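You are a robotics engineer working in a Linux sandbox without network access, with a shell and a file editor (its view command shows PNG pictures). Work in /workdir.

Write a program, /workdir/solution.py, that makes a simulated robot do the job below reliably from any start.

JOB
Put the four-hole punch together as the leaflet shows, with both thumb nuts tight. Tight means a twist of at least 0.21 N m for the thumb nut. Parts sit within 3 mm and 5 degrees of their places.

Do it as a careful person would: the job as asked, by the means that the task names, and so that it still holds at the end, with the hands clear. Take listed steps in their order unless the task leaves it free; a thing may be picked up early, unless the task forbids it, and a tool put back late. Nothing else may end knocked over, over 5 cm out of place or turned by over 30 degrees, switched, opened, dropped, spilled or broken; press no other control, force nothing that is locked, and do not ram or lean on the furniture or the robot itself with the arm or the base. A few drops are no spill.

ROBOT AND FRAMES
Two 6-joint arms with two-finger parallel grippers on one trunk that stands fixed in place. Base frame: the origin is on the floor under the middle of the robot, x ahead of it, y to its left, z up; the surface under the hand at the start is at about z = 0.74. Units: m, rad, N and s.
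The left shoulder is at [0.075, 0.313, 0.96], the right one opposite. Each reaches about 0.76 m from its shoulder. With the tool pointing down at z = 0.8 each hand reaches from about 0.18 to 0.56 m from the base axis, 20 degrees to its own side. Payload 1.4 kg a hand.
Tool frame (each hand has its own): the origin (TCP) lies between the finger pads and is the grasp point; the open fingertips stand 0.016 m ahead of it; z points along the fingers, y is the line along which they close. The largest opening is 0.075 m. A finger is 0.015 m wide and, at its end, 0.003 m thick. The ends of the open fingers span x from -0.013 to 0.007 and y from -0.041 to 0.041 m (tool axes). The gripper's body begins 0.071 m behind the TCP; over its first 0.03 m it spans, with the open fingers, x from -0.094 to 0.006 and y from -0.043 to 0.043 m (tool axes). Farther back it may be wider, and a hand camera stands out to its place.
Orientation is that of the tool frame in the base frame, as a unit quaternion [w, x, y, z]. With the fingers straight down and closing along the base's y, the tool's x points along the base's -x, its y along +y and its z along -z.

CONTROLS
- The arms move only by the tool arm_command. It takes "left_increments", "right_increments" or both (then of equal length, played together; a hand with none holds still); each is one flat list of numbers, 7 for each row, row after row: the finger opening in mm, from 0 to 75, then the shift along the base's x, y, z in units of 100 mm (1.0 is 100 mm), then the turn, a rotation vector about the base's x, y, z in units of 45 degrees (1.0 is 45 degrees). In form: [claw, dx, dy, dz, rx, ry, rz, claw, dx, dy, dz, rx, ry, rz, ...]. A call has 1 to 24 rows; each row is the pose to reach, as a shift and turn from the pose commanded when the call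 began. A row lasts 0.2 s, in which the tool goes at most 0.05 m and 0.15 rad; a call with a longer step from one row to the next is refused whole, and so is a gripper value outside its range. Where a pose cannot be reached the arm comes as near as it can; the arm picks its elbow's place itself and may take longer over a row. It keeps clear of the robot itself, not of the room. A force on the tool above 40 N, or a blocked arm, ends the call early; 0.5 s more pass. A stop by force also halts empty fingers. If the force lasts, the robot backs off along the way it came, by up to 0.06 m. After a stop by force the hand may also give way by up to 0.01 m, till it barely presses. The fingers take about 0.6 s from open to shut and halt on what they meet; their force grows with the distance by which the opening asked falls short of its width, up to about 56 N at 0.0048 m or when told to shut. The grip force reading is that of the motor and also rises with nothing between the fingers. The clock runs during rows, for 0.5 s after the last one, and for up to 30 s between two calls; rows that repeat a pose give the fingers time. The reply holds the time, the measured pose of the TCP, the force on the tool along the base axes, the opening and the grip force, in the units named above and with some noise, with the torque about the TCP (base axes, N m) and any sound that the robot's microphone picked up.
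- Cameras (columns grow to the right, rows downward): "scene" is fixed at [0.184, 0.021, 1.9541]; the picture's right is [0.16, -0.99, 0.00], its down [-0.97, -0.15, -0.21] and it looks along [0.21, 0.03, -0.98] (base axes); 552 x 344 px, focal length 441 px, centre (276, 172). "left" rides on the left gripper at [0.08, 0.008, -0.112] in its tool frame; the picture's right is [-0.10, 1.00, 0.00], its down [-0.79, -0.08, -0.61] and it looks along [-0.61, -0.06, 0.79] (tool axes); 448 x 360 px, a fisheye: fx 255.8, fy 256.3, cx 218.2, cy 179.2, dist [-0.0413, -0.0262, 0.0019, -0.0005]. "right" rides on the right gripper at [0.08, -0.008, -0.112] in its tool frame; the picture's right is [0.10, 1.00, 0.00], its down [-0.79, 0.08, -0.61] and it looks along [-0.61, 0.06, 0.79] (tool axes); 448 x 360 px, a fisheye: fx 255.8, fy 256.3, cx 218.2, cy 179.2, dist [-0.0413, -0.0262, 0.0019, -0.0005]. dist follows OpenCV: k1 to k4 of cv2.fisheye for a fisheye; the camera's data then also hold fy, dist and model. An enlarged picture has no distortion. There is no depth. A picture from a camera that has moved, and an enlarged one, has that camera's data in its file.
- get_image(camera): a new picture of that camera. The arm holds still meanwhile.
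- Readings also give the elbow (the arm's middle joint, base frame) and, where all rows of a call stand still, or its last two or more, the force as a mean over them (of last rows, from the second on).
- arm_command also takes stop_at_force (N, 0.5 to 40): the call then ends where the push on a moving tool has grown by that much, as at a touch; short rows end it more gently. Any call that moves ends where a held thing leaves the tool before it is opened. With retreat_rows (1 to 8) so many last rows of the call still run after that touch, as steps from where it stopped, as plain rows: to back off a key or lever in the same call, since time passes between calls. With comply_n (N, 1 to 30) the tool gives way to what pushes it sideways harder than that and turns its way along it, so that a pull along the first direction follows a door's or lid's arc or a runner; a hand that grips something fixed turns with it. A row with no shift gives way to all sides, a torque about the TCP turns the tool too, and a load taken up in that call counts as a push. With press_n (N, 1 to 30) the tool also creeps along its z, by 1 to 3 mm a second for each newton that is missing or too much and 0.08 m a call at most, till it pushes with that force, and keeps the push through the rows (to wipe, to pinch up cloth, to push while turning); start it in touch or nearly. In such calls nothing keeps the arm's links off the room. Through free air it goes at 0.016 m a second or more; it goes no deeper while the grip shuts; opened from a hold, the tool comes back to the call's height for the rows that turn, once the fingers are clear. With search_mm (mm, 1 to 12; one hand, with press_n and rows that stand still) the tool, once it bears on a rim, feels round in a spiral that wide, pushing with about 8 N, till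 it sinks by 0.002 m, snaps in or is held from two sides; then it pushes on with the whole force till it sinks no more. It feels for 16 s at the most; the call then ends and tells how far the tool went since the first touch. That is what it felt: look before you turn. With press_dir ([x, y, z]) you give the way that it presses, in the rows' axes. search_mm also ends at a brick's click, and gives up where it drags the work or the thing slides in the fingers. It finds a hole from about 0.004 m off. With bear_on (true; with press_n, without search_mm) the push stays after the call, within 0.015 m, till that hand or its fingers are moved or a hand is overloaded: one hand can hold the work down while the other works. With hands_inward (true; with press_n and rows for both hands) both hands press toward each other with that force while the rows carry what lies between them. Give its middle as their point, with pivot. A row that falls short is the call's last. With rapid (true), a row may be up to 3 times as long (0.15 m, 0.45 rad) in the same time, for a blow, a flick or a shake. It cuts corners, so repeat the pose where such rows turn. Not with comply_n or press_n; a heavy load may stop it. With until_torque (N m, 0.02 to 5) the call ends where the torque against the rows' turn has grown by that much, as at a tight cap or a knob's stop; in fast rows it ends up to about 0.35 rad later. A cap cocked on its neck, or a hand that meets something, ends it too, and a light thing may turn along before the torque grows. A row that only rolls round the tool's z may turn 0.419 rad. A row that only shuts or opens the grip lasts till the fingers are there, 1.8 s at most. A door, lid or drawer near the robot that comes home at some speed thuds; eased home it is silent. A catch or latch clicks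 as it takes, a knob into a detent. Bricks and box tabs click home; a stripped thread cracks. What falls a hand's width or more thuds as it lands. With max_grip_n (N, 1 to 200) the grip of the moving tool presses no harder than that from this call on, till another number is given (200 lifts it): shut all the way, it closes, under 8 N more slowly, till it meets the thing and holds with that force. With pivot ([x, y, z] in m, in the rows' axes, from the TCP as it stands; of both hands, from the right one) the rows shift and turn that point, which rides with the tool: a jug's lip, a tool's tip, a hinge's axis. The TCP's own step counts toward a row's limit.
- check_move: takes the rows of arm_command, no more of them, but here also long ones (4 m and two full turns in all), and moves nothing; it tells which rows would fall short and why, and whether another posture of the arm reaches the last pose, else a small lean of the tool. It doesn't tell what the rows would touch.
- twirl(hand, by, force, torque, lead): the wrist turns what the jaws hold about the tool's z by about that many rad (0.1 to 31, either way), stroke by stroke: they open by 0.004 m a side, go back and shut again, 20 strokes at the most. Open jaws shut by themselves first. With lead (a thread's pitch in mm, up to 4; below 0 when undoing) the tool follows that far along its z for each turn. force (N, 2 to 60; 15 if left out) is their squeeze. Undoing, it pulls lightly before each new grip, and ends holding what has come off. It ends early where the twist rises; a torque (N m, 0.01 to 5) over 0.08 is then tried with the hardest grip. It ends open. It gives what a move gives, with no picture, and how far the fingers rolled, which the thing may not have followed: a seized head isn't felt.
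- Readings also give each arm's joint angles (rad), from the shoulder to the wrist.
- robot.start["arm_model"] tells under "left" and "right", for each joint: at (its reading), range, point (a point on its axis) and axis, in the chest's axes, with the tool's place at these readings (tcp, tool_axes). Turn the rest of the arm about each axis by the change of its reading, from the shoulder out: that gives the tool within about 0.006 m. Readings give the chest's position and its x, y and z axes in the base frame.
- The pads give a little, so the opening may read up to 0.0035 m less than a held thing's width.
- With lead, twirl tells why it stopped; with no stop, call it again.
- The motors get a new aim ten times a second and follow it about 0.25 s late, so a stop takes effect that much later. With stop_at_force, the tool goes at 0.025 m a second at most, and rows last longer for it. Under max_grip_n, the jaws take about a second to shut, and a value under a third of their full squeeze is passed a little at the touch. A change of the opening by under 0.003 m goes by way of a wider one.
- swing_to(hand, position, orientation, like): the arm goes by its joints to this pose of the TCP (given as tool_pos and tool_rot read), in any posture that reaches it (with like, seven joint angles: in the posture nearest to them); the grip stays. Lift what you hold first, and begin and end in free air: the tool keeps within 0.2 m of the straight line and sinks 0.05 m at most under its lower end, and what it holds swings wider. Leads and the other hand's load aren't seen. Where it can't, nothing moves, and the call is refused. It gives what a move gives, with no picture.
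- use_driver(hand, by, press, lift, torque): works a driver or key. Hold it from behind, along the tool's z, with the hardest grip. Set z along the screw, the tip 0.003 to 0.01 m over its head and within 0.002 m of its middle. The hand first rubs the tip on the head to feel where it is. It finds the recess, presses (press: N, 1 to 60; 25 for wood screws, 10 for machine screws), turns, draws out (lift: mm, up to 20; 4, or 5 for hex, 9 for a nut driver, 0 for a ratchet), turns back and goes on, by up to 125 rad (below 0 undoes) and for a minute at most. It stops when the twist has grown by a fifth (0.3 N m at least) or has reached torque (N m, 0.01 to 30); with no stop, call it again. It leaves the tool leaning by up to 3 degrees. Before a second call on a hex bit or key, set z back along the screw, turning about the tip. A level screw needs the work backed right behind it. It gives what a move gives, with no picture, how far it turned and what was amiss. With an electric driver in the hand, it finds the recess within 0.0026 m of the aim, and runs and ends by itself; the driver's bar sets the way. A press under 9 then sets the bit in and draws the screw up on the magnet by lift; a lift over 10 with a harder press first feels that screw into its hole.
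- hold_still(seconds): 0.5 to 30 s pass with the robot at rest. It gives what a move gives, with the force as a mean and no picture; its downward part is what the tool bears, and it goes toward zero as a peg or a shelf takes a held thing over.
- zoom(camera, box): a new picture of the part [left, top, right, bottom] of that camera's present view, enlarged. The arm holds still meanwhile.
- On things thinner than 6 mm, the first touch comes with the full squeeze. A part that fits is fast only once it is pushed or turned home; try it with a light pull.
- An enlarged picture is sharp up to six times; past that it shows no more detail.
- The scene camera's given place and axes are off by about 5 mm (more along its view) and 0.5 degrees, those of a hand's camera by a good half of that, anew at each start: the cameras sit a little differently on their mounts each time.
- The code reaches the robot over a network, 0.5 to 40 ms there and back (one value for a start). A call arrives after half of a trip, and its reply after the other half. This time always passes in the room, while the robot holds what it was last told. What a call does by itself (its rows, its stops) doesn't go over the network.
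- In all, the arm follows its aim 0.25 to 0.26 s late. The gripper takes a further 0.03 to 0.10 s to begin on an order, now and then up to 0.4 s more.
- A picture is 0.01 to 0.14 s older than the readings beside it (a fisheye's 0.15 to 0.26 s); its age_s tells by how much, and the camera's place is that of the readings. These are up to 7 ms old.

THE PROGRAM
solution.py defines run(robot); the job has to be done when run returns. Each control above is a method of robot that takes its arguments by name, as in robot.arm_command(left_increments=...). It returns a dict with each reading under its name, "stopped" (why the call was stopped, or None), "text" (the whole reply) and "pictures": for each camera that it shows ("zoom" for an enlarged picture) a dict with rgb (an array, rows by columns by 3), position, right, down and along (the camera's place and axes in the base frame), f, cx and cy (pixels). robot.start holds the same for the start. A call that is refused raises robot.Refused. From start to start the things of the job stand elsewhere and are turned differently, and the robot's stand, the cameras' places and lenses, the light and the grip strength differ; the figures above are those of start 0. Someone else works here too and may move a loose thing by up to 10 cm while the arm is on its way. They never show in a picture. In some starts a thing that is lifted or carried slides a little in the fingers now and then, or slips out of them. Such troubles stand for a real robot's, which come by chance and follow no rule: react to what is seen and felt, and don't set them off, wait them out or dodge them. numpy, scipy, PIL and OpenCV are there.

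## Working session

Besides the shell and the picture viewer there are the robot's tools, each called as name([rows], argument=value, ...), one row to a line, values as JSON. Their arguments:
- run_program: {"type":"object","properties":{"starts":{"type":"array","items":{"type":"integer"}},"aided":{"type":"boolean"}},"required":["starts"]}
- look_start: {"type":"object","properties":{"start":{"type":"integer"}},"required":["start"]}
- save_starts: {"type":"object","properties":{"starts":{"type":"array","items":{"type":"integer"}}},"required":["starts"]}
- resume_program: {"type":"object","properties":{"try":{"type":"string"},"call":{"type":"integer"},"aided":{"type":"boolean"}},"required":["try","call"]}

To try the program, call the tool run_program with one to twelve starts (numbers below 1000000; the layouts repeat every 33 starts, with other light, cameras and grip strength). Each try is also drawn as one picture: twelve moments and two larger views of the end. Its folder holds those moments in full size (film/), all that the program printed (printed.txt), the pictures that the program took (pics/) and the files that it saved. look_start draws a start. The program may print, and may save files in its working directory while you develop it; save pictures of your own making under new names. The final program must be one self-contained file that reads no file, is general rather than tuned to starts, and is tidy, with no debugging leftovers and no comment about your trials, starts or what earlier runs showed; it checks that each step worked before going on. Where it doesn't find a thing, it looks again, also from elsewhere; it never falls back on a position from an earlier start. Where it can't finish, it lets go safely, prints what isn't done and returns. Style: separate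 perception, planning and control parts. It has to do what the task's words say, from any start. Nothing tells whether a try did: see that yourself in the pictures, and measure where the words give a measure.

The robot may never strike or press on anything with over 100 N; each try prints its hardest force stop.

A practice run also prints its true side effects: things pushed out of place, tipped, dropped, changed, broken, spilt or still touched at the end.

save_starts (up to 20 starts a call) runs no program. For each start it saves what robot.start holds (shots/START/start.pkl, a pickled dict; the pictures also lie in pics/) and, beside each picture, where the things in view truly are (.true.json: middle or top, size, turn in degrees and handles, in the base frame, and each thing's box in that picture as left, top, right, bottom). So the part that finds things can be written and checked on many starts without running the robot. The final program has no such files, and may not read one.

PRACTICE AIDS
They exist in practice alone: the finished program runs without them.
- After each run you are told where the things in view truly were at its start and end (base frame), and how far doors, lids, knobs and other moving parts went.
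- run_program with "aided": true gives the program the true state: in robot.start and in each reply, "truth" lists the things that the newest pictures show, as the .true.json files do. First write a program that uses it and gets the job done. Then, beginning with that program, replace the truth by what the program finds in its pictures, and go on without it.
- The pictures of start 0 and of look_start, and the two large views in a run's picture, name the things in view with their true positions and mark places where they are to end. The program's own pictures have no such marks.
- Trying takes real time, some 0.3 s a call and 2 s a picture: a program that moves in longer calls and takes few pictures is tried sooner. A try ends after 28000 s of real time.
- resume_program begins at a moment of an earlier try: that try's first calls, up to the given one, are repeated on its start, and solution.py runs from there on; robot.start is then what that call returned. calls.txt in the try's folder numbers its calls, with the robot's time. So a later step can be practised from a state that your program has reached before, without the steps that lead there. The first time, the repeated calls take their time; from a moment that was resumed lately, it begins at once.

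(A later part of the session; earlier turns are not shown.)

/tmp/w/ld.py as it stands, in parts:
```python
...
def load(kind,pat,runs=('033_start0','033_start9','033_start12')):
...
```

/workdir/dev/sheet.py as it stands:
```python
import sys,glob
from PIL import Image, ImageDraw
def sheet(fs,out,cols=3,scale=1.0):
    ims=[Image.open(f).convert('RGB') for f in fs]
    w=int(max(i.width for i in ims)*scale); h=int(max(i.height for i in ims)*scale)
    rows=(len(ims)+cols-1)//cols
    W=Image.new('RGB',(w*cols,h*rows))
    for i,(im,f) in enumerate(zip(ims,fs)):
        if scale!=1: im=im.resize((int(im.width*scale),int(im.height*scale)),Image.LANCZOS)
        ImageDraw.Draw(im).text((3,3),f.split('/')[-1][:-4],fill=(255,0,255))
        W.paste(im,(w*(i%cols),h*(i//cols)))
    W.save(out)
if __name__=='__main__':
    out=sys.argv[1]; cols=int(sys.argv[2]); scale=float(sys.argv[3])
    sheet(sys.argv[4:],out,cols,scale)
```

```bash
cd /workdir; cat src/b_shapes.py; cat dev/ev.sh; cat dev/dbg.py
```

```text
from a_geometry import *  #DBG


class Shape:
    """A solid made of boxes and upright cylinders, with the rims of its holes and other lines.

    Boxes are (x0, x1, y0, y1, z0, z1), cylinders (x, y, z0, z1, radius), rims (x, y, z, radius),
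    lines pairs of points and bevels (lower, upper) for each cylinder, all in millimetres.
    """

    def __init__(self, boxes=(), cylinders=(), rims=(), lines=(), bevels=0):
        self.boxes = np.reshape(boxes, (-1, 3, 2)) * MM
        self.cylinders = np.reshape(cylinders, (-1, 5)) * MM
        self.bevels = np.broadcast_to(bevels, (len(self.cylinders), 2)) * MM
        self.rims = np.reshape(rims, (-1, 4)) * MM
        self.lines = np.reshape(lines, (-1, 2, 3)) * MM

    @classmethod
    def joined(cls, shapes, offsets):
        """One solid made of several, each shifted by its offset."""
        parts = [(shape.boxes + offset[:, None], shape.cylinders + np.r_[offset, offset[2], 0],
                  shape.rims + np.r_[offset, 0], shape.lines + offset, shape.bevels)
                 for shape, offset in zip(shapes, np.array(offsets, float))]
        return cls(*(np.concatenate(part) / MM for part in zip(*parts)))

    @staticmethod
    def _line(start, end):
        count = int(3 * np.sqrt(np.linalg.norm(end - start) / MM)) + 1
        points = start + np.outer((np.arange(count) + 0.5) / count, np.subtract(end, start))
        return points, np.tile(np.subtract(end, start) / count, (count, 1))

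    @staticmethod
    def _circle(x, y, z, radius):
        count = int(np.clip(radius / MM * 5, 20, 48))
        angle = np.arange(count) * 2 * np.pi / count
        spoke = radius * np.c_[np.cos(angle), np.sin(angle), 0 * angle]
        return [x, y, z] + spoke, np.cross(UP, spoke) * 2 * np.pi / count

    @cached_property
    def _fixed_edges(self):
        edges = [self._circle(*rim) for rim in self.rims] + [self._line(*line) for line in self.lines]
        for (x, y, bottom, top, radius), (lower, upper) in zip(self.cylinders, self.bevels):
            circles = {(bottom, radius - lower), (bottom + lower, radius), (top - upper, radius), (top, radius - upper)}
            edges += [self._circle(x, y, *circle) for circle in circles]
        for box in self.boxes:
            for a, b in itertools.combinations(grid(*box), 2):
                if np.count_nonzero(a != b) == 1:
                    edges.append(self._line(a, b))
        return edges

    def edges(self, eye):
        """Points on the edges seen from the eye, and the step along the edge at each."""
        edges = list(self._fixed_edges)
        for (x, y, bottom, top, radius), (lower, upper) in zip(self.cylinders, self.bevels):
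            bearing = np.arctan2(eye[1] - y, eye[0] - x)
            spread = np.arccos(min(1, radius / np.hypot(eye[0] - x, eye[1] - y)))
            for angle in (bearing - spread, bearing + spread):
                side = np.array([x + radius * np.cos(angle), y + radius * np.sin(angle), 0])
                edges.append(self._line(side + (bottom + lower) * UP, side + (top - upper) * UP))
        points, steps = (np.vstack(part) for part in zip(*edges))
        seen = ~self.hides(points, eye)
        return points[seen], steps[seen]

    def hides(self, points, eye, margin=-0.15 * MM):
        """Which points lie behind the solid, grown by the margin, as seen from the eye."""
        ray = eye - points
        ray = np.where(np.abs(ray) < 1e-9, 1e-9, ray)
        hidden = np.zeros(len(points), bool)
        for box in self.boxes:
            a, b = (box[:, 0] - margin - points) / ray, (box[:, 1] + margin - points) / ray
            enter, leave = np.minimum(a, b).max(1), np.maximum(a, b).min(1)
            hidden |= (leave > np.maximum(enter, 0)) & (enter < 1)
        square = ray[:, 0] ** 2 + ray[:, 1] ** 2
        for x, y, bottom, top, radius in self.cylinders:
            dx, dy = points[:, 0] - x, points[:, 1] - y
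            middle = -(dx * ray[:, 0] + dy * ray[:, 1]) / square
            reach = middle ** 2 - (dx ** 2 + dy ** 2 - (radius + margin) ** 2) / square
            half = np.sqrt(np.maximum(reach, 0))
            a, b = (bottom - margin - points[:, 2]) / ray[:, 2], (top + margin - points[:, 2]) / ray[:, 2]
            enter = np.maximum(middle - half, np.minimum(a, b))
            leave = np.minimum(middle + half, np.maximum(a, b))
            hidden |= (reach > 0) & (leave > np.maximum(enter, 0)) & (enter < 1)
        return hidden

    @cached_property
    def pieces(self):
        """The corner points of each convex piece; tall boxes come in slices."""
        pieces = []
        for x, y, (bottom, top) in self.boxes:
            levels = np.linspace(bottom, top, 2 + int((top - bottom) / (25 * MM)))
            pieces += [grid(x, y, pair) for pair in zip(levels, levels[1:])]
        return pieces + [np.vstack([self._circle(x, y, z, radius)[0] for z in (bottom, top)])
                         for x, y, bottom, top, radius in self.cylinders]

    @cached_property
    def corners(self):
        return np.vstack(self.pieces)

    @cached_property
    def skin(self):
        """Points all over the surface, a good centimetre apart."""
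        points = []
        for box in self.boxes:
            block = grid(*[np.linspace(low, high, 2 + int((high - low) / (13 * MM))) for low, high in box])
            points.append(block[np.isclose(block[..., None], box).any((1, 2))])
        for x, y, bottom, top, radius in self.cylinders:
            points += [self._circle(x, y, z, radius)[0][::3]
                       for z in np.linspace(bottom, top, 2 + int((top - bottom) / (13 * MM)))]
        return np.vstack(points)

    @cached_property
    def bounds(self):
        return grid(*zip(self.corners.min(0), self.corners.max(0)))

    @cached_property
    def middle(self):
        return self.bounds.mean(0)

    @cached_property
    def height(self):
        return self.corners[:, 2].max()


class Coil:
    """The outline of a spring's wire: a right-handed helix whose end turns lie close."""

    RADIUS, WIRE = 6.65 * MM, 0.68 * MM
    TURNS, LEVELS = (0, 1, 6, 7), (0.7 * MM, 2.45 * MM, 23.55 * MM, 25.3 * MM)

    def __init__(self):
        turns = np.linspace(0, self.TURNS[-1], 32 * self.TURNS[-1] + 1)
        self.line = self.RADIUS * about(2, 2 * np.pi * turns)[..., 0]
        self.line[:, 2] = np.interp(turns, self.TURNS, self.LEVELS)

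    def edges(self, eye):
        """Points on both sides of the wire as seen from the eye, and the step along the wire at each."""
        middles = self.line[::2]
        steps, rays = np.gradient(middles, axis=0), unit(eye - middles)
        sides = self.WIRE * unit(np.cross(steps, rays))
        points, steps, rays = np.vstack([middles + sides, middles - sides]), np.tile(steps, (2, 1)), np.tile(rays, (2, 1))
        ahead = rays @ self.line.T - np.sum(rays * points, 1, keepdims=True)
        aside = np.square(self.line - points[:, None]).sum(2) - ahead ** 2
        seen = ~((ahead > 2 * self.WIRE) & (aside < (1.25 * self.WIRE) ** 2)).any(1)
        return points[seen], steps[seen]


# What a pixel can show.
HIDDEN, BARE, BLUE, YELLOW, RED, WOOD, STEEL, BLACK = range(8)


@dataclass(frozen=True, eq=False)
class Kind:
    """A sort of thing: its shape, the materials it may show, and how it is held.

    The fingers close on the width, with their tips at the grip height above its lower face.
    """

    name: str
    shape: Shape
    materials: tuple
    count: int = 1
    width: float = 0.0
    grip: float = 0.0
    reversible: bool = False
    weight: float = 0.0

    @property
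    def small(self):
        return not len(self.shape.boxes)


# The frame of a bar lies under the middle of its row of holes, with x along the row.
HOLES = (-120, -40, 40, 120)
STUDS = (-158, 158)
BASE = Kind("base", Shape([(-180, 180, -58, 32, 0, 18)], [(x, 0, 18, 66, 3.95) for x in STUDS],
                          [(x, 0, 18, 5.3) for x in HOLES]), (BLUE,), 1, 90 * MM)
BED = Kind("paper bed", Shape([(-172, 172, -36, 22, 0, 10), (-140, 140, 14.3, 22, 10, 18.5)], (),
                              [(x, 0, 10, 9.85) for x in HOLES] + [(x, 0, 10, 4.8) for x in STUDS]),
           (YELLOW, WOOD), 1, 58 * MM, 2.5 * MM, weight=2.0)
GUIDE = Kind("guide bar", Shape([(-172, 172, -13, 13, 0, 16)], (),
                                [(x, 0, 16, 9) for x in HOLES] + [(x, 0, 13, 3.3) for x in HOLES]
                                + [(x, 0, 16, 4.8) for x in STUDS]),
             (STEEL, BLACK, BLUE), 1, 26 * MM, 3 * MM, True, weight=3.0)
HANDLE = Kind("handle bar", Shape([(-138, 138, -15.5, 15.5, 0, 20)]), (RED, WOOD), 1, 31 * MM, 3 * MM, True,
              weight=1.5)

# The frame of a small part lies in the middle of its lower face, with z along its axis.
DIE = Kind("die", Shape((), [(0, 0, 0, 7, 5), (0, 0, 7, 17, 9.1)], [(0, 0, 0, 3.15), (0, 0, 17, 3.15)],
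                        bevels=[(0.8, 0), (0.6, 0.6)]), (STEEL, BLACK), 4, 18 * MM, 10 * MM)
COLLAR = Kind("collar", Shape((), [(0, 0, 0, 12, 11)], [(0, 0, 0, 5.1), (0, 0, 12, 5.1)], bevels=0.4),
              (BLACK, STEEL), 2, 22 * MM, 3 * MM, True)
NUT = Kind("thumb nut", Shape((), [(0, 0, 0, 4, 8), (0, 0, 4, 13, 14)], [(0, 0, 0, 4.2), (0, 0, 13, 4.2)],
                              bevels=[(0, 0), (0, 0.6)]), (YELLOW, WOOD, BLACK), 2, 28 * MM, 4 * MM)
SPRING = Kind("spring", Shape((), [(0, 0, 0, 26, 7.4)], bevels=0.4), (YELLOW, WOOD, BLACK), 4, 15 * MM, 11 * MM, True)
PIN = Kind("pin", Shape((), [(0, 0, 0, 37, 3), (0, 0, 37, 49, 7.9)], bevels=[(0.9, 0), (0, 1.3)]),
           (BLACK, STEEL), 4, 16 * MM, 39 * MM)
BARS = (BASE, BED, GUIDE, HANDLE)
SMALL_PARTS = (DIE, COLLAR, NUT, SPRING, PIN)

# What else stands on the table.
SLOTS = (-50, 0, 50, 100)
PLATE = (-125, 125, -45, 45, 0, 5)
DIE_RACK = Kind("die rack", Shape([PLATE, (-75, 125, -41, -6.5, 5, 13)], [(x, 25, 5, 22, 3.5) for x in SLOTS],
                                  [(x, -24, 13, 5.3) for x in SLOTS]), (WOOD,))
PIN_RACK = Kind("pin rack", Shape([PLATE, (-75, 125, -17, 17, 5, 27)], (), [(x, 0, 27, 3.4) for x in SLOTS]),
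                (WOOD,))
LEAFLET = Kind("leaflet", Shape([(0, 3, -210, 210, 0, 297)], lines=(
    [((0, -200, z), (0, 200, z)) for z in (94, 186)] + [((0, y, 94), (0, y, 280)) for y in (-100.5, 0, 100.5)]
    + [((0, -194, z), (0, -60, z)) for z in (28, 62)] + [((0, y, 28), (0, y, 62)) for y in (-194, -60)])),
    (BLUE, YELLOW, RED, WOOD, STEEL, BLACK))
LEAFLET_LEAN = pose(about(1, 0.51))
TRUNK = Kind("robot", Shape([(-200, 167, -437, 437, 56, 122)], [(60, y, 122, 280, 55) for y in (-300, 300)]),
             (BLUE, STEEL, BLACK))


@dataclass(eq=False)
class Thing:
    """Something at a place; once it is seated it belongs to the punch."""

    kind: Kind
    place: np.ndarray
    seated: bool = False

    @property
    def shape(self):
        return self.kind.shape

    @property
    def middle(self):
        return carry(self.place, self.shape.middle)

    @property
    def bulk(self):
        """The middle of a bar, or of the thick piece of a small part."""
        return carry(self.place, self.shape.cylinders[-1, 2:4].mean() * UP) if self.kind.small else self.middle

    @property
    def bounds(self):
        return carry(self.place, self.shape.bounds)

    @property
    def corners(self):
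        return carry(self.place, self.shape.corners)

    @property
    def pieces(self):
        return [carry(self.place, piece) for piece in self.shape.pieces]

    @property
    def tilt(self):
        return angle_between(self.place[:3, 2], UP)

    def hides(self, points, eye, margin=0.8 * MM):
        back = inverse(self.place)
        return self.shape.hides(carry(back, points), carry(back, eye), margin)

    def contains(self, points, margin):
        return self.hides(points, points + 1e-6, margin)

    def fills(self, point):
        """Whether a point lies inside one of the thing's boxes."""
        local, boxes = carry(inverse(self.place), point), self.shape.boxes
        return ((boxes[..., 0] < local) & (local < boxes[..., 1])).all(1).any()

    def floors_under(self, point, sunk):
        """The heights of the flat tops that lie under or over a point, and of floors sunk into the holes there."""
        local, boxes, rims = carry(inverse(self.place), point), self.shape.boxes, self.shape.rims
        inside = ((boxes[:, :2, 0] < local[:2]) & (local[:2] < boxes[:, :2, 1])).all(1)
        tops = list(boxes[inside, 2, 1])
        if tops and sunk and (np.linalg.norm(rims[:, :2] - local[:2], axis=1) < 9 * MM).any():
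            tops.append(max(tops) - sunk)
        return [carry(self.place, [*local[:2], top])[2] for top in tops]


def as_one(things):
    """Things that are all turned alike, as one thing in the frame of the first."""
    first = things[0]
    offsets = [carry(inverse(first.place), thing.place[:3, 3]) for thing in things]
    return Thing(replace(first.kind, shape=Shape.joined([thing.shape for thing in things], offsets)), first.place)


class Gripper:
    """The hand's shape in the tool frame."""

    # Sections of a finger from its tip back: z, x of the far edge, x of the near edge, thickness.
    SECTIONS = np.array([(16, -7, 6, 2.8), (0, -19, 6.5, 5.5), (-10, -28, 7, 7.5), (-25, -45, 7, 14),
                         (-40, -70, 7, 21), (-50, -96, 7, 25), (-62, -96, 7, 26)]) * MM
    BODY = Shape([(-96, 7, -46, 46, -84, -60), (-92, -60, -16, 16, -115, -85), (-15, 85, -5, 5, -128, -117)],
                 [(-44, 0, -190, -85, 31)])
    CAMERA = Shape([(-14, 14, -14, 14, -24, 0)])
    EYE = np.array([80, 0, -112]) * MM

    @classmethod
    def finger_pieces(cls, opening):
        pieces = []
        for side in (-1, 1):
            rings = [grid([far, near], side * (opening / 2 + np.array([0, thickness])), [z])
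                     for z, far, near, thickness in cls.SECTIONS]
            pieces += [np.vstack(pair) for pair in zip(rings, rings[1:])]
        return pieces

    @classmethod
    def finger_skin(cls, opening):
        points = []
        for z in np.array([16, 13, 10, 6, 2, -3, -9, -16, -24, -32, -41, -50]) * MM:
            far, near, thickness = (np.interp(-z, -cls.SECTIONS[:, 0], cls.SECTIONS[:, i]) for i in (1, 2, 3))
            across = np.linspace(far, near, 4 + int((near - far) / (16 * MM)))
            points.append(grid(across, np.outer([-1, 1], [opening / 2, opening / 2 + thickness]).ravel(), [z]))
        return np.vstack(points)

    @classmethod
    def body_skin(cls, mount):
        return np.vstack([cls.BODY.skin, carry(mount, cls.CAMERA.skin)])

    @staticmethod
    def finger_outline(opening):
        """The edges of both fingers that stand out in the hand's camera."""
        corners = np.array([(-45, 0, -35), (-6.5, 0, 16), (5.5, 0, 16), (5.5, 2.5, 16), (6, 7, -10), (6.5, 15, -29)])
        chains = [(corners + [0, opening / MM / 2, 0]) * [1, side, 1] for side in (-1, 1)]
        return Shape(lines=[line for chain in chains for line in zip(chain, chain[1:])])
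#!/bin/bash
# ev.sh RUN START : condensed events
grep -E "PICK|SETBACK|SEATED|FAILED|DESYNC|stopped in|END" /workdir/runs/$1_start$2/log.txt | sed 's/reply arm_command.*stopped in/STOP/; s/; the commanded.*//' | cut -c1-150 | awk '{k=$4$5$6$7$8$9$10; if (k!=p) print; p=k}' | grep -v "SEATED" 
import os, pickle, time
cv2.setNumThreads(1)
np.set_printoptions(precision=1, suppress=True, linewidth=200)
CAP = 1300
DBG = dict(n=0, robot=None, t=0.0, dir='.')
def log(*a):
    with open(DBG['dir'] + '/log.txt', 'a') as f: print('%5.0f %4.0f %4d' % (DBG['t'], time.process_time(), DBG.get('calls', 0)), *a, file=f)
def overlay(view, items=(), text=''):
    im = view.rgb.copy()
    edge = cv2.morphologyEx(view.masked.astype(np.uint8), cv2.MORPH_GRADIENT, np.ones((2, 2), np.uint8)) > 0
    im[edge] = (0, 160, 255)
    for k, t in enumerate(items):
        for u in Trace.of(view, t.shape, t.place, [o for o in items if o is not t]).pixels:
            cv2.circle(im, (int(u[0] * 8), int(u[1] * 8)), 5, [(255, 0, 255), (0, 255, 0), (0, 255, 255)][k % 3], -1, shift=3)
    cv2.putText(im, text, (3, 14), 0, 0.45, (255, 0, 0), 1)
    return im
def show(tag, views, items=(), text=''):
    DBG['n'] += 1
    os.makedirs(DBG['dir'] + '/dbg', exist_ok=True)
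    ims = [overlay(v, items, text) for v in views]; h = max(i.shape[0] for i in ims)
    cv2.imwrite(DBG['dir'] + '/dbg/%04d_%s.jpg' % (DBG['n'], tag), np.hstack([np.pad(i, ((0, h - i.shape[0]), (0, 0), (0, 0))) for i in ims])[:, :, ::-1], [cv2.IMWRITE_JPEG_QUALITY, 85])
    return DBG['n']
def dump(name, obj):
    os.makedirs(DBG['dir'] + '/dbg', exist_ok=True)
    pickle.dump(obj, open(DBG['dir'] + '/dbg/' + name + '.pkl', 'wb'))
class Spy:
    def __init__(s, robot): s.r = robot; s.start = robot.start; s.Refused = robot.Refused; s.truth = robot.start.get('truth'); DBG['calls'] = 0
    def __getattr__(s, k):
        def f(**kw):
            DBG['calls'] += 1
            if DBG['calls'] == CAP: raise Unfinished('call cap')
            r = getattr(s.r, k)(**kw); DBG['t'] = r.get('time', DBG['t']); s.truth = r.get('truth', s.truth); s.last = r
            extra = [l for l in r.get('text', '').split('\n') if k not in ('zoom', 'get_image') and not l.startswith(('left_', 'right_', 'time', 'chest')) and l.strip() and 'joints allow' not in l]
            if extra: log('  reply', k, extra)
            return r
        return f

def KINDS(): return {k.name: k for k in BARS + SMALL_PARTS + (DIE_RACK, PIN_RACK, LEAFLET, TRUNK)}
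TRUE_NAMES = {'base': 'punch base', 'paper bed': 'paper bed', 'handle bar': 'press bar', 'guide bar': 'guide bar', 'die': 'punch die', 'spring': 'return spring', 'pin': 'punch pin', 'collar': 'spacer collar', 'thumb nut': 'thumb nut'}
def truth_near(thing):
    T = [t for t in (DBG['robot'].truth or []) if t['name'] == TRUE_NAMES.get(thing.kind.name)]
    if not T: return 'no truth'
    t = min(T, key=lambda t: np.linalg.norm(t['centre'] - thing.middle))
    return 'truth %s tilt %s yaw %s err %s' % (np.multiply(t['centre'], 1e3), t.get('tilt'), t.get('yaw'), (thing.middle - t['centre']) * 1e3)
def checkpoint(tag, scene, **extra):
    n = DBG['calls']; log('CHECKPOINT', tag, 'call', n)
    dump('ck_%s' % tag, dict(call=n, extra=extra, start=DBG['start'], bare=np.packbits(scene.bare), things=[(t.kind.name, t.place, t.seated) for t in scene.things],
         arms=[(a.model.errors, a.model.mount, a.model.table, a.aim, a.grip, a.goal, a.burden, a.trim, {k: v for k, v in a.reply.items() if k != 'pictures'}) for a in scene.arms]))
def begin(robot, resume=None):
    robot = DBG['robot'] = Spy(robot); DBG['start'] = robot.start
    if not resume: return robot, Scene([Arm(robot, s) for s in ('left', 'right')])
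    D = pickle.load(open('/workdir/runs/%s/dbg/ck_%s.pkl' % resume, 'rb')); now = robot.start; DBG['start'] = robot.start = D['start']; DBG['calls'] = D['call']
    scene = Scene([Arm(robot, s) for s in ('left', 'right')])
    for a, d in zip(scene.arms, D['arms']):
        a.model.errors, a.model.mount, a.model.table, a.aim, a.grip = d[:5]; a.reply = d[-1]; a.goal = a.model.true(a.aim)
        if len(d) > 6: a.goal, a.burden, a.trim = d[5:8]
    scene.things = [Thing(KINDS()[n], p, s) for n, p, s in D['things']]; scene.bare = np.unpackbits(D['bare']).reshape(Chart(.002).shape) > 0
    DBG['extra'] = D.get('extra')
    return robot, scene
def keep(tag, shots, **kw):
    dump('%s%04d' % (tag, DBG['n'] + 1), dict(shots=[(s.model.kinematics.shoulder[1] > 0, s.posture, s.opening, s.pictures) for s in shots], truth=DBG['robot'].truth, **kw))
def rel(arm, tool, held):
    place = tool @ held.place; t = twist_between(place, arm.tool @ held.place); R = place[:3, :3] if not held.kind.small else about(2, yaw_of(tool) + np.pi)
    return np.r_[t[:3] @ R, t[3:] @ R] * 1e3
def which_start(robot):
    T = robot.start.get('truth') or []; P = np.array([t['centre'] for t in T]); best = (9, -1)
    for s in range(20):
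        import json; Q = json.load(open('/workdir/dev/starts.json'))[str(s)]
        d = np.median(np.linalg.norm(P[:, None] - np.array(Q), axis=2).min(1)); best = min(best, (d, s))
    return best[1]
def peak():
    import resource; return resource.getrusage(resource.RUSAGE_SELF).ru_maxrss // 1024
```

```bash
cd /workdir; for s in 6 7; do echo "== $s"; dev/ev.sh 035 $s | head -70; done
```

```text
== 6
   68   26  108 PICK die left [392.7 429.9 748.9] tilt 0 cost 0.9 pitch 0 elbow 1.50 final
  129   28  131 PICK die left [416.7 471.6 749. ] tilt 0 cost 1.0 pitch 0 elbow 1.33 final
  170   30  157 PICK die left [495.4 432.7 748.1] tilt 0 cost 1.5 pitch 0 elbow 1.07 final
  211   32  181 PICK die left [617.4 222.4 748.2] tilt 0 cost 5.4 pitch 22 elbow 0.48 final
  226   32  188 SETBACK the fingers missed the die
  262   37  240 PICK die left [687.3 208.7 751.9] tilt 84 cost 3.2 pitch 45 elbow 0.86 rake
  286   39  250 PICK die left [650.5 213.4 749.6] tilt 82 cost 16.5 pitch 47 elbow 0.96 relay
  294   39  254 SETBACK the die lies differently
  299   40  257 PICK die left [659.5 216.2 748.4] tilt 93 cost 3.4 pitch 40 elbow 0.86 rake
  320   42  267 PICK die left [624.  219.2 746.6] tilt 89 cost 18.7 pitch 38 elbow 1.14 relay
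  348   43  283 PICK die left [346.  152.  749.1] tilt 90 cost 9.3 pitch 30 elbow 1.61 relay
  385   44  302 PICK die right [ 306.  -138.   748.5] tilt 0 cost 0.8 pitch 0 elbow 1.79 final
  425   45  326 SETBACK no paper bed is within reach
  933  146 1013 FAILED no paper bed is within reach
  944  146 1014 END peak 337
== 7
   67   28  108 PICK die left [402.3 549.6 748.7] tilt 0 cost 0.8 pitch 0 elbow 1.34 final
  109   29  118   STOP row 12 (left hand): the held thing left the tool
  109   29  118 SETBACK the left arm was stopped: stopped in row 12 (left hand): the held thing left the tool
  113   29  121 PICK die left [446.9 431.9 763.5] tilt 0 cost 0.8 pitch 0 elbow 1.41 final
  118   30  125 SETBACK the die has gone from its place
  151   33  177 PICK die left [426.7 490.4 748.9] tilt 0 cost 0.8 pitch 0 elbow 1.35 final
  203   34  203 PICK die left [595.5 218.2 748.4] tilt 0 cost 1.6 pitch 0 elbow 0.67 final
  278   37  241 PICK die left [616.1  43.7 748.6] tilt 0 cost 4.2 pitch 30 elbow 0.70 final
  283   38  245 SETBACK the die has gone from its place
  338   53  298 PICK die right [464.  -65.2 768.7] tilt 115 cost 15.1 pitch 28 elbow 1.56 relay
  347   54  303 SETBACK the die has gone from its place
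  389   57  356 PICK die left [654.2 461.5 748. ] tilt 0 cost 4.3 pitch 30 elbow 0.66 final
  395   57  360 SETBACK the die has gone from its place
  428   60  412 PICK die left [617.4  49.6 747.8] tilt 0 cost 5.9 pitch 30 elbow 0.51 final
  447   61  425 SETBACK the punch isn't seen
  490   64  483 PICK die left [350.    0.  748.5] tilt 0 cost 1.8 pitch 8 elbow 1.41 final
  538   65  509 PICK die left [652.  461.6 748.7] tilt 0 cost 6.3 pitch 30 elbow 0.52 final
  552   66  516 SETBACK the fingers missed the die
  586   70  568 PICK die left [652.2 488.9 747.5] tilt 90 cost 16.7 pitch 39 elbow 0.88 relay
  624   71  587 PICK die right [288.  -34.  748.5] tilt 0 cost 2.1 pitch 8 elbow 1.61 final
  683   72  615 PICK paper bed left [485.  282.6 749.2] tilt 0 cost 1.3 pitch 8 elbow 1.40 final
  746   74  650 PICK collar left [306.6 374.5 746.6] tilt 0 cost 1.9 pitch 0 elbow 2.08 final
  802   75  676 PICK collar right [303.9 111.3 748.8] tilt 0 cost 3.2 pitch 15 elbow 1.04 final
  843   76  699 PICK guide bar right [ 488.8 -174.4  748. ] tilt 0 cost 8.4 pitch 38 elbow 1.76 final
  888   78  729 PICK thumb nut right [ 439.  -449.8  746.6] tilt 0 cost 10.1 pitch 15 elbow 1.48 final
 1034   78  793   STOP row 12 (right hand): the torque grew by the amount asked
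 1054   80  808 PICK thumb nut right [ 423.2 -312.6  749.9] tilt 27 cost 6.3 pitch 13 elbow 1.60 relay
 1084   80  825 PICK thumb nut left [288.  -34.  746.5] tilt 0 cost 0.8 pitch 0 elbow 1.45 final
 1103   81  836   STOP row 8 (left hand): the held thing left the tool
 1103   81  836 SETBACK the left arm was stopped: stopped in row 8 (left hand): the held thing left the tool
 1107   81  839 PICK thumb nut left [358.7   8.  746.5] tilt 0 cost 0.8 pitch 0 elbow 1.35 final
 1111   81  843 SETBACK the thumb nut has gone from its place
 1145   84  895 PICK thumb nut left [313.   -9.2 749.7] tilt 0 cost 0.8 pitch 0 elbow 1.42 final
 1311   84  964   STOP row 6 (left hand): the torque grew by the amount asked
 1331   85  983 PICK spring left [388.1 376.1 758. ] tilt 0 cost 0.8 pitch 0 elbow 1.69 final
 1406   88 1022 PICK spring left [367.3 145.9 755.3] tilt 0 cost 1.1 pitch 0 elbow 1.66 final
 1479   90 1059 PICK spring left [504.  342.9 753. ] tilt 0 cost 2.1 pitch 7 elbow 1.31 final
 1528   93 1085 PICK spring left [512.6 537.8 753.3] tilt 0 cost 4.4 pitch 30 elbow 1.44 final
 1589   96 1114 PICK pin right [ 397.2 -403.9  769.7] tilt 0 cost 2.7 pitch 22 elbow 1.89 final
 1713  100 1181 PICK pin right [ 659.5 -342.3  764.3] tilt 0 cost 6.1 pitch 37 elbow 0.74 final
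 1787  101 1215 SETBACK the pin finds no spring to rest on
 1857  108 1288 SETBACK the spring isn't seen on its seat
 1869  108 1300 FAILED call cap
 1873  108 1301 END peak 207
```

```bash
cd /workdir; awk '$3>=181 && $3<=190' runs/035_start6/log.txt | cut -c1-220; echo; awk '$3>=241 && $3<=246 || $3>=356 && $3<=361 || $3>=412 && $3<=426 || $3>=509 && $3<=517' runs/035_start7/log.txt | cut -c1-220; ls runs/035_start6/dbg | head -60 | tr '\n' ' '; echo; ls runs/035_start7/dbg | grep pre.jpg | tr '\n' ' '
```

```text
  211   31  181  ref 0.75 757 [-16.1 -11.3   5.4   8.1  -3.8  -5.1] sd [1.9 1.6 2.8 0.3 0.3 0.2]
  211   31  181  seat wide 0.72 -> 0.72 [-9.2  1.6  0.   0.3 -0.4  0.6] [-24.6   0.3   0.    0.3  -0.7   0.6]
  211   31  181  done die 24 2 0.72 [-9.2  1.6  0.   0.3 -0.4  0.6] True truth [435. -10. 759.] tilt 0 yaw -138.0 err [ 9.3 -4.6 -1.3]
  211   31  181 SEATED die
  211   32  181 PICK die left [617.4 222.4 748.2] tilt 0 cost 5.4 pitch 22 elbow 0.48 final
  217   32  183 LAG [  0.2  24.5 -49.6  25.7  -3.9   1.5] elbow 0.32
  218   32  185  close 85 c0.33 e0.32 [0. 0. 0. 0.]
  218   32  185  identify t0 85 c0.33 e0.32
  218   32  185  fit 0.00 [0. 0. 0. 0. 0. 0.]
  218   32  185  delta [ 6.   1.3  0.  -0.6 -1.3 -0.9] truth [459. 148. 759.] tilt 0 yaw -105.0 err [157.7  73.1 -11.7]
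  226   32  188  closed 0.0 41.2 miss [-0.8 -3.1  2.8 -0.4 -0.2  2.8]
  226   32  188 SETBACK the fingers missed the die

  278   36  241  ref 0.82 715 [  5.2 -20.1   2.    1.7   1.   -4. ] sd [1.9 1.6 1.8 0.2 0.2 0.2]
  278   37  241  seat wide 0.65 -> 0.67 [-6.6 19.6 -0.  -0.1 -0.6  0.9] [-22.   33.6   2.9  -0.3  -0.9   0.9]
  278   37  241  done die 21 2 0.65 [-6.6 19.6 -0.  -0.1 -0.6  0.9] True truth [494.  87. 759.] tilt 0 yaw -107.0 err [ 2.9 -6.8 -2.3]
  278   37  241 SEATED die
  278   37  241 PICK die left [616.1  43.7 748.6] tilt 0 cost 4.2 pitch 30 elbow 0.70 final
  282   37  243 LAG [  1.   17.9 -47.5  19.6  -4.   -3.3] elbow 0.43
  283   37  245  close 48 c0.16 e0.32 [0. 0. 0. 0.]
  283   38  245  identify t0 48 c0.16 e0.32
  283   38  245 SETBACK the die has gone from its place
  389   57  356 PICK die left [654.2 461.5 748. ] tilt 0 cost 4.3 pitch 30 elbow 0.66 final
  395   57  360  close -78 c0.07 e0.16 [0. 0. 0. 0.]
  395   57  360  identify t180 -49 c0.07 e0.25
  395   57  360 SETBACK the die has gone from its place
  428   59  412 blob 0.67 [652. 460.  17.] 4 OK die t0 355 c0.54 e0.56 | die t180 215 c0.44 e0.44
  428   59  412 found die [652.  461.6 748.7] tilt 0 truth [651. 466. 748.] tilt 0 yaw 56.0 err [ 1.  -4.4  0.7]
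  428   60  412 PICK die left [617.4  49.6 747.8] tilt 0 cost 5.9 pitch 30 elbow 0.51 final
  435   60  416  close 20 c0.13 e0.29 [0. 0. 0. 0.]
  435   60  416  identify t0 20 c0.13 e0.29
  443   60  419  closed 0.0161 59.0 miss [ 2.4  2.3 -0.9 -0.7  0.6  3. ]
  444   61  421  held [ 4.6  0.  15. ] [-2.4 15.2  5.9 -5.4  0.2  4.2] 0.96 truth [613.  52. 774.] tilt 1 yaw -58.0 err [ 5.3 -8.2  0.6]
  447   61  423 LAG [ -1.5 -35.7  12.4 -18.4   6.2  -0.2] elbow 1.34
  447   61  423  held [-1.   0.1 19.3] [-0.  -3.   0.1 -0.2  0.   0.3] 0.92 truth [533.  -9. 807.] tilt 5 yaw -33.0 err [-33.7  14.1 -35.8]
  447   61  424 LAG [ -1.4 -35.5  12.1 -17.3   6.2  -0.2] elbow 1.34
  447   61  424  ref 0.08 805 [ 1.9 -0.3 -7.9  9.3 -5.4 -0.1] sd [4.  4.7 3.8 0.6 1.5 0.6]
  447   61  425 LAG [ -1.3 -35.7  12.  -17.5   6.2  -0.3] elbow 1.34
  447   61  425  ref 0.12 858 [-1.8 -0.5 16.8 16.1 11.2  0.9] sd [3.8 4.8 4.1 0.7 1.4 0.5]
  447   61  425 SETBACK the punch isn't seen
  538   65  509  ref 0.79 709 [  5.6 -30.6   4.2   2.    3.2  -5.4] sd [1.9 1.4 2.6 0.2 0.2 0.2]
  538   65  509  seat wide 0.59 -> 0.62 [-2.7  0.3  0.   0.1  0.2  0.4] [-3.6 53.5 -0.6 -0.7  0.1  0.5]
  538   65  509  done die 42 2 0.59 [-2.7  0.3  0.   0.1  0.2  0.4] True truth [505.   8. 759.] tilt 0 yaw -6.0 err [ 4.  -5.3 -3. ]
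  538   65  509 SEATED die
  538   65  509 PICK die left [652.  461.6 748.7] tilt 0 cost 6.3 pitch 30 elbow 0.52 final
  543   65  511 LAG [ -0.1  21.  -43.6  25.7  -5.1  -0.5] elbow 0.32
  545   65  513  close -26 c0.04 e0.28 [ 0.   0.  -6.3  0. ]
  545   66  513  identify t0 -23 c0.04 e0.29
  552   66  516  closed 0.0 45.4 miss [ -8.3 -10.3  -2.2   2.1  -1.8   1.8]
  552   66  516 SETBACK the fingers missed the die
0001_bar.jpg 0002_pre.jpg 0003_held.jpg 0004_held.jpg 0005_ref.jpg 0006_ref.jpg 0007_ref.jpg 0008_done.jpg 0009_pre.jpg 0010_held.jpg 0011_held.jpg 0012_ref.jpg 0013_ref.jpg 0014_ref.jpg 0015_done.jpg 0016_ref.jpg 0017_done.jpg 0018_pre.jpg 0019_held.jpg 0020_held.jpg 0021_ref.jpg 0022_ref.jpg 0023_ref.jpg 0024_done.jpg 0025_pre.jpg 0027_pre.jpg 0028_pre.jpg 0029_pre.jpg 0030_pre.jpg 0031_held.jpg 0032_held.jpg 0033_pre.jpg 0034_held.jpg 0035_held.jpg 0036_pre.jpg 0037_held.jpg 0038_held.jpg 0039_ref.jpg 0040_ref.jpg 0041_ref.jpg 0042_done.jpg 0044_bar.jpg 0046_bar.jpg 0048_bar.jpg 0050_bar.jpg 0052_bar.jpg 0054_bar.jpg 0056_bar.jpg 0058_bar.jpg 0060_bar.jpg 0062_bar.jpg 0064_bar.jpg 0066_bar.jpg 0068_bar.jpg 0070_bar.jpg ck_end.pkl ck_survey.pkl done0008.pkl done0015.pkl done0017.pkl 
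0002_pre.jpg 0004_pre.jpg 0006_pre.jpg 0013_pre.jpg 0022_pre.jpg 0024_pre.jpg 0026_pre.jpg 0028_pre.jpg 0036_pre.jpg 0043_pre.jpg 0045_pre.jpg 0048_pre.jpg 0055_pre.jpg 0068_pre.jpg 0075_pre.jpg 0082_pre.jpg 0094_pre.jpg 0101_pre.jpg 0104_pre.jpg 0106_pre.jpg 0108_pre.jpg 0115_pre.jpg 0124_pre.jpg 0133_pre.jpg 0140_pre.jpg 0147_pre.jpg 0162_pre.jpg 
```

```bash
cd /workdir; python3 dev/sheet.py /tmp/w/a.png 2 0.8 runs/035_start6/dbg/0025_pre.jpg runs/035_start7/dbg/0022_pre.jpg runs/035_start7/dbg/0026_pre.jpg runs/035_start7/dbg/0028_pre.jpg runs/035_start7/dbg/0043_pre.jpg runs/035_start7/dbg/0013_pre.jpg
```

```text
(no output)
```

View /tmp/w/a.png

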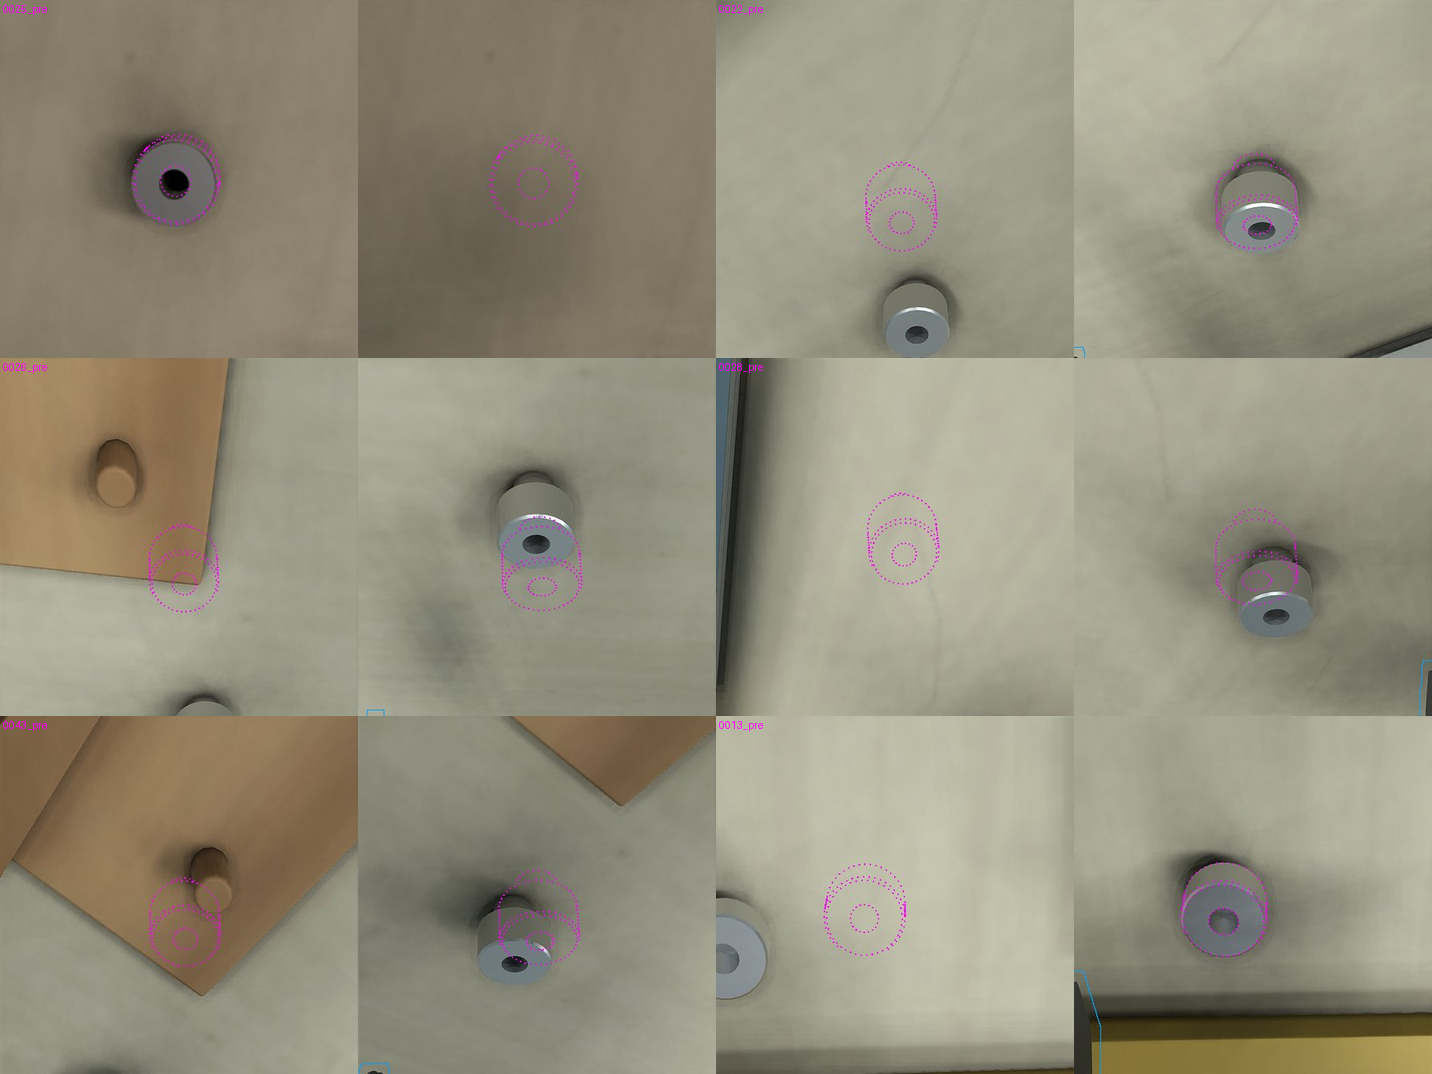

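```bash
cd /workdir; cat /tmp/w/ld.py; cat > /tmp/w/age.py <<'E'
import pickle,glob,sys,numpy as np
np.set_printoptions(precision=3,suppress=True,linewidth=200)
for s in (7,6,2):
    for f in sorted(glob.glob('/workdir/runs/035_start%d/dbg/pre*.pkl'%s))[:9]:
        D=pickle.load(open(f,'rb'))
        print(s,f[-11:],[ (round(p[3][0].get('age_s',-1),3), p[1].round(2), round(p[2],4)) for p in D['shots']])
print(D['shots'][0][3][0].keys())
E
python3 /tmp/w/age.py; sed -n 1,5p runs/035_start7/calls.txt; awk 'NR>=241 && NR<=247' runs/035_start7/calls.txt | cut -c1-200
```

```text
import sys; sys.path.insert(0,'/workdir/dev'); import lib, close, glob
from sol import *
import sol
def load(kind,pat,runs=('033_start0','033_start9','033_start12')):
    out=[]
    for run in runs:
        scene=close.load(run); M={a.side=='left':a.model for a in scene.arms}
        for f in sorted(glob.glob('runs/%s/dbg/%s*.pkl'%(run,pat))):
            D=pickle.load(open(f,'rb'))
            if kind is None or D.get('kind')==kind:
                if 'shots' in D: D['shots']=[Shot(M[bool(l)],p,o,pics) for l,p,o,pics in D['shots']]
                D['file']=f; D['scene']=scene; D['n']=int(f[-8:-4]); D['run']=run[4:]; out.append(D)
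    return out
def sheet(ims,cols=4,size=400):
    ims=[cv2.resize(i,(size,size)) for i in ims]; ims+=[0*ims[0]]*(-len(ims)%cols)
    cv2.imwrite('/tmp/w/s.png',np.vstack([np.hstack(ims[i:i+cols]) for i in range(0,len(ims),cols)])[:,:,::-1])
def draw(v,shape,place,text='',others=()):
    im=v.rgb.copy()
    for u in Trace.of(v,shape,place,others).pixels: cv2.circle(im,(int(u[0]),int(u[1])),1,(255,0,255),-1)
    cv2.putText(im,text,(3,16),0,.55,(255,0,0),1); return im
7 pre0002.pkl [(0.178, array([0.78, 0.63, 1.18, 0.98, 0.01, 1.07]), 0.0749), (0.178, array([0.78, 0.7 , 1.28, 0.81, 0.01, 1.07]), 0.0749)]
7 pre0004.pkl [(0.164, array([0.46, 0.57, 1.23, 1.  , 0.01, 0.95]), 0.0753), (0.163, array([0.46, 0.62, 1.36, 0.81, 0.01, 0.95]), 0.0753)]
7 pre0006.pkl [(0.17, array([ 0.43,  0.63,  1.19,  0.98,  0.  , -0.88]), 0.0753), (0.169, array([ 0.43,  0.7 ,  1.29,  0.8 ,  0.  , -0.88]), 0.0753)]
7 pre0013.pkl [(0.172, array([-0.07,  1.06,  0.42,  1.27,  0.02,  1.7 ]), 0.0744), (0.192, array([-0.07,  1.11,  0.61,  1.1 ,  0.02,  1.71]), 0.0744)]
7 pre0022.pkl [(0.181, array([-0.45,  1.05,  0.48,  0.74,  0.03, -0.  ]), 0.0749), (0.181, array([-0.45,  1.09,  0.63,  0.56,  0.03, -0.  ]), 0.0749)]
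7 pre0024.pkl [(0.244, array([ 0.7 ,  0.52,  1.46,  0.56, -0.26,  1.4 ]), 0.0752), (0.22, array([ 0.7 ,  0.62,  1.54,  0.38, -0.26,  1.4 ]), 0.0752)]
7 pre0026.pkl [(0.168, array([ 0.29,  1.09,  0.4 ,  0.78, -0.03, -0.1 ]), 0.0749), (0.168, array([ 0.29,  1.11,  0.59,  0.57, -0.03, -0.1 ]), 0.0749)]
7 pre0028.pkl [(0.188, array([-0.39,  1.1 ,  0.34,  0.89, -0.3 , -0.62]), 0.0749), (0.187, array([-0.39,  1.21,  0.39,  0.78, -0.3 , -0.62]), 0.0749)]
7 pre0036.pkl [(0.173, array([-0.68,  0.6 ,  1.26,  0.97, -0.11,  1.26]), 0.0749), (0.162, array([-0.68,  0.68,  1.36,  0.78, -0.11,  1.26]), 0.0749)]
6 pre0002.pkl [(0.185, array([ 0.29,  0.53,  1.36,  1.02, -0.  , -0.7 ]), 0.0749), (0.212, array([ 0.29,  0.62,  1.46,  0.84, -0.01, -0.7 ]), 0.0749)]
6 pre0009.pkl [(0.208, array([ 0.35,  0.63,  1.2 ,  1.07, -0.  , -0.97]), 0.0749), (0.191, array([ 0.35,  0.72,  1.29,  0.9 , -0.  , -0.97]), 0.0749)]
6 pre0018.pkl [(0.196, array([ 0.19,  0.81,  0.91,  1.19,  0.  , -1.44]), 0.075), (0.189, array([ 0.19,  0.87,  1.01,  1.03,  0.  , -1.44]), 0.075)]
6 pre0025.pkl [(0.194, array([ 0.05,  1.16,  0.37,  1.28, -0.38,  1.86]), 0.0752), (0.211, array([ 0.05,  1.22,  0.44,  1.14, -0.38,  1.86]), 0.0752)]
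6 pre0027.pkl [(0.206, array([-0.07,  0.99,  0.84,  0.3 , -0.08,  1.5 ]), 0.0748), (0.204, array([-0.07,  1.01,  0.83,  0.3 , -0.08,  1.5 ]), 0.0748)]
6 pre0028.pkl [(0.196, array([-0.03,  0.92,  0.86,  0.43, -0.47, -0.26]), 0.0744), (0.188, array([-0.03,  1.  ,  0.94,  0.28, -0.47, -0.26]), 0.0744)]
6 pre0029.pkl [(0.201, array([-0.04,  0.99,  0.75,  0.48, -0.08,  1.13]), 0.0744), (0.184, array([-0.04,  1.06,  0.84,  0.32, -0.08,  1.13]), 0.0744)]
6 pre0030.pkl [(0.194, array([-0.11,  0.8 ,  1.04,  0.43, -0.16, -0.26]), 0.0754), (0.187, array([-0.11,  0.87,  1.12,  0.26, -0.16, -0.26]), 0.0754)]
6 pre0033.pkl [(0.2, array([-0.08,  0.56,  1.56,  1.04, -0.46,  1.08]), 0.075), (0.216, array([-0.08,  0.68,  1.6 ,  0.87, -0.46,  1.08]), 0.075)]
2 pre0002.pkl [(0.217, array([ 0.98,  0.45,  1.48,  0.94, -0.01,  0.05]), 0.075), (0.208, array([ 0.99,  0.54,  1.58,  0.75, -0.01,  0.05]), 0.075)]
2 pre0009.pkl [(0.249, array([-0.54,  0.24,  1.8 ,  0.84, -0.04, -0.06]), 0.0751), (0.24, array([-0.54,  0.35,  1.89,  0.63, -0.04, -0.06]), 0.0751)]
2 pre0016.pkl [(0.239, array([-0.63,  0.43,  1.51,  0.92, -0.03,  0.04]), 0.0744), (0.253, array([-0.63,  0.53,  1.6 ,  0.73, -0.03,  0.03]), 0.0744)]
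2 pre0023.pkl [(0.252, array([ 0.47,  0.77,  1.2 ,  1.34, -0.33,  1.22]), 0.0747), (0.234, array([ 0.47,  0.87,  1.25,  1.19, -0.33,  1.22]), 0.0747)]
2 pre0026.pkl [(0.219, array([ 0.63,  0.3 ,  1.7 ,  0.88, -0.01, -0.02]), 0.0752), (0.201, array([ 0.64,  0.41,  1.8 ,  0.67, -0.01, -0.02]), 0.0752)]
2 pre0028.pkl [(0.198, array([ 0.35,  0.39,  1.57,  0.91, -0.01,  0.06]), 0.0748), (0.213, array([ 0.35,  0.5 ,  1.67,  0.71, -0.01,  0.05]), 0.0748)]
2 pre0035.pkl [(0.253, array([-0.4 ,  1.13,  0.34,  1.11, -0.48, -0.97]), 0.0748), (0.234, array([-0.4 ,  1.21,  0.4 ,  0.99, -0.48, -0.97]), 0.0748)]
2 pre0061.pkl [(0.244, array([ 0.36,  0.4 ,  1.6 ,  0.86, -0.02, -0.34]), 0.0747), (0.235, array([ 0.37,  0.51,  1.68,  0.67, -0.02, -0.34]), 0.0747)]
2 pre0068.pkl [(0.23, array([-0.12,  0.56,  1.51, -0.01,  0.05,  0.11]), 0.075), (0.255, array([-0.12,  0.68,  1.57, -0.18,  0.05,  0.11]), 0.075)]
dict_keys(['position', 'right', 'down', 'along', 'f', 'cx', 'cy', 'age_s', 'rgb'])
1 2.0 s swing_to
2 3.3 s swing_to
3 4.6 s swing_to
4 5.5 s arm_command
5 6.5 s hold_still
241 278.4 s zoom
242 281.6 s arm_command
243 281.7 s zoom
244 283.4 s arm_command
245 283.4 s zoom
246 285.7 s arm_command
247 286.4 s arm_command
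```

```bash
cd /workdir; python3 dev/sheet.py /tmp/w/a.png 3 0.55 runs/035_start7/dbg/00{02,06,36,45,48,68,75}_pre.jpg runs/035_start7/dbg/01{01,08,15,24,33,40,47,62}_pre.jpg; awk '$3>=200 && $3<=208' runs/035_start7/log.txt | cut -c1-200
```

```text
  199   33  201  ref 0.83 590 [-1.7  2.7 -0.8 -0.5 -0.8  2.3] sd [2.2 1.9 1.  0.1 0.1 0.3]
  203   33  203  ref 0.81 733 [  4.7 -13.4   1.3   1.8   0.5  -3. ] sd [1.5 1.4 2.2 0.3 0.1 0.2]
  203   33  203  done die 12 2 0.78 [29.8  2.5 -0.  -0.1 -0.1  0.1] True truth [484. 166. 759.] tilt 0 yaw 82.0 err [ 2.2 -6.5 -1.9]
  203   33  203 SEATED die
  203   34  203 PICK die left [595.5 218.2 748.4] tilt 0 cost 1.6 pitch 0 elbow 0.67 final
  208   34  205 LAG [  0.3  34.4 -58.7  64.2  -8.    5.7] elbow 0.36
  210   34  207  close 86 c0.29 e0.32 [0. 0. 0. 0.]
  210   36  207  identify t0 86 c0.29 e0.32
  210   36  207  fit 0.96 [-0.3  2.7  0.  -0.   0.1 -0.3]
  210   36  207  delta [-0.7  6.6  0.   5.6  0.6 -1. ] truth [595. 223. 748.] tilt 0 yaw -70.0 err [ 6.2 -4.2 -0.6]
```

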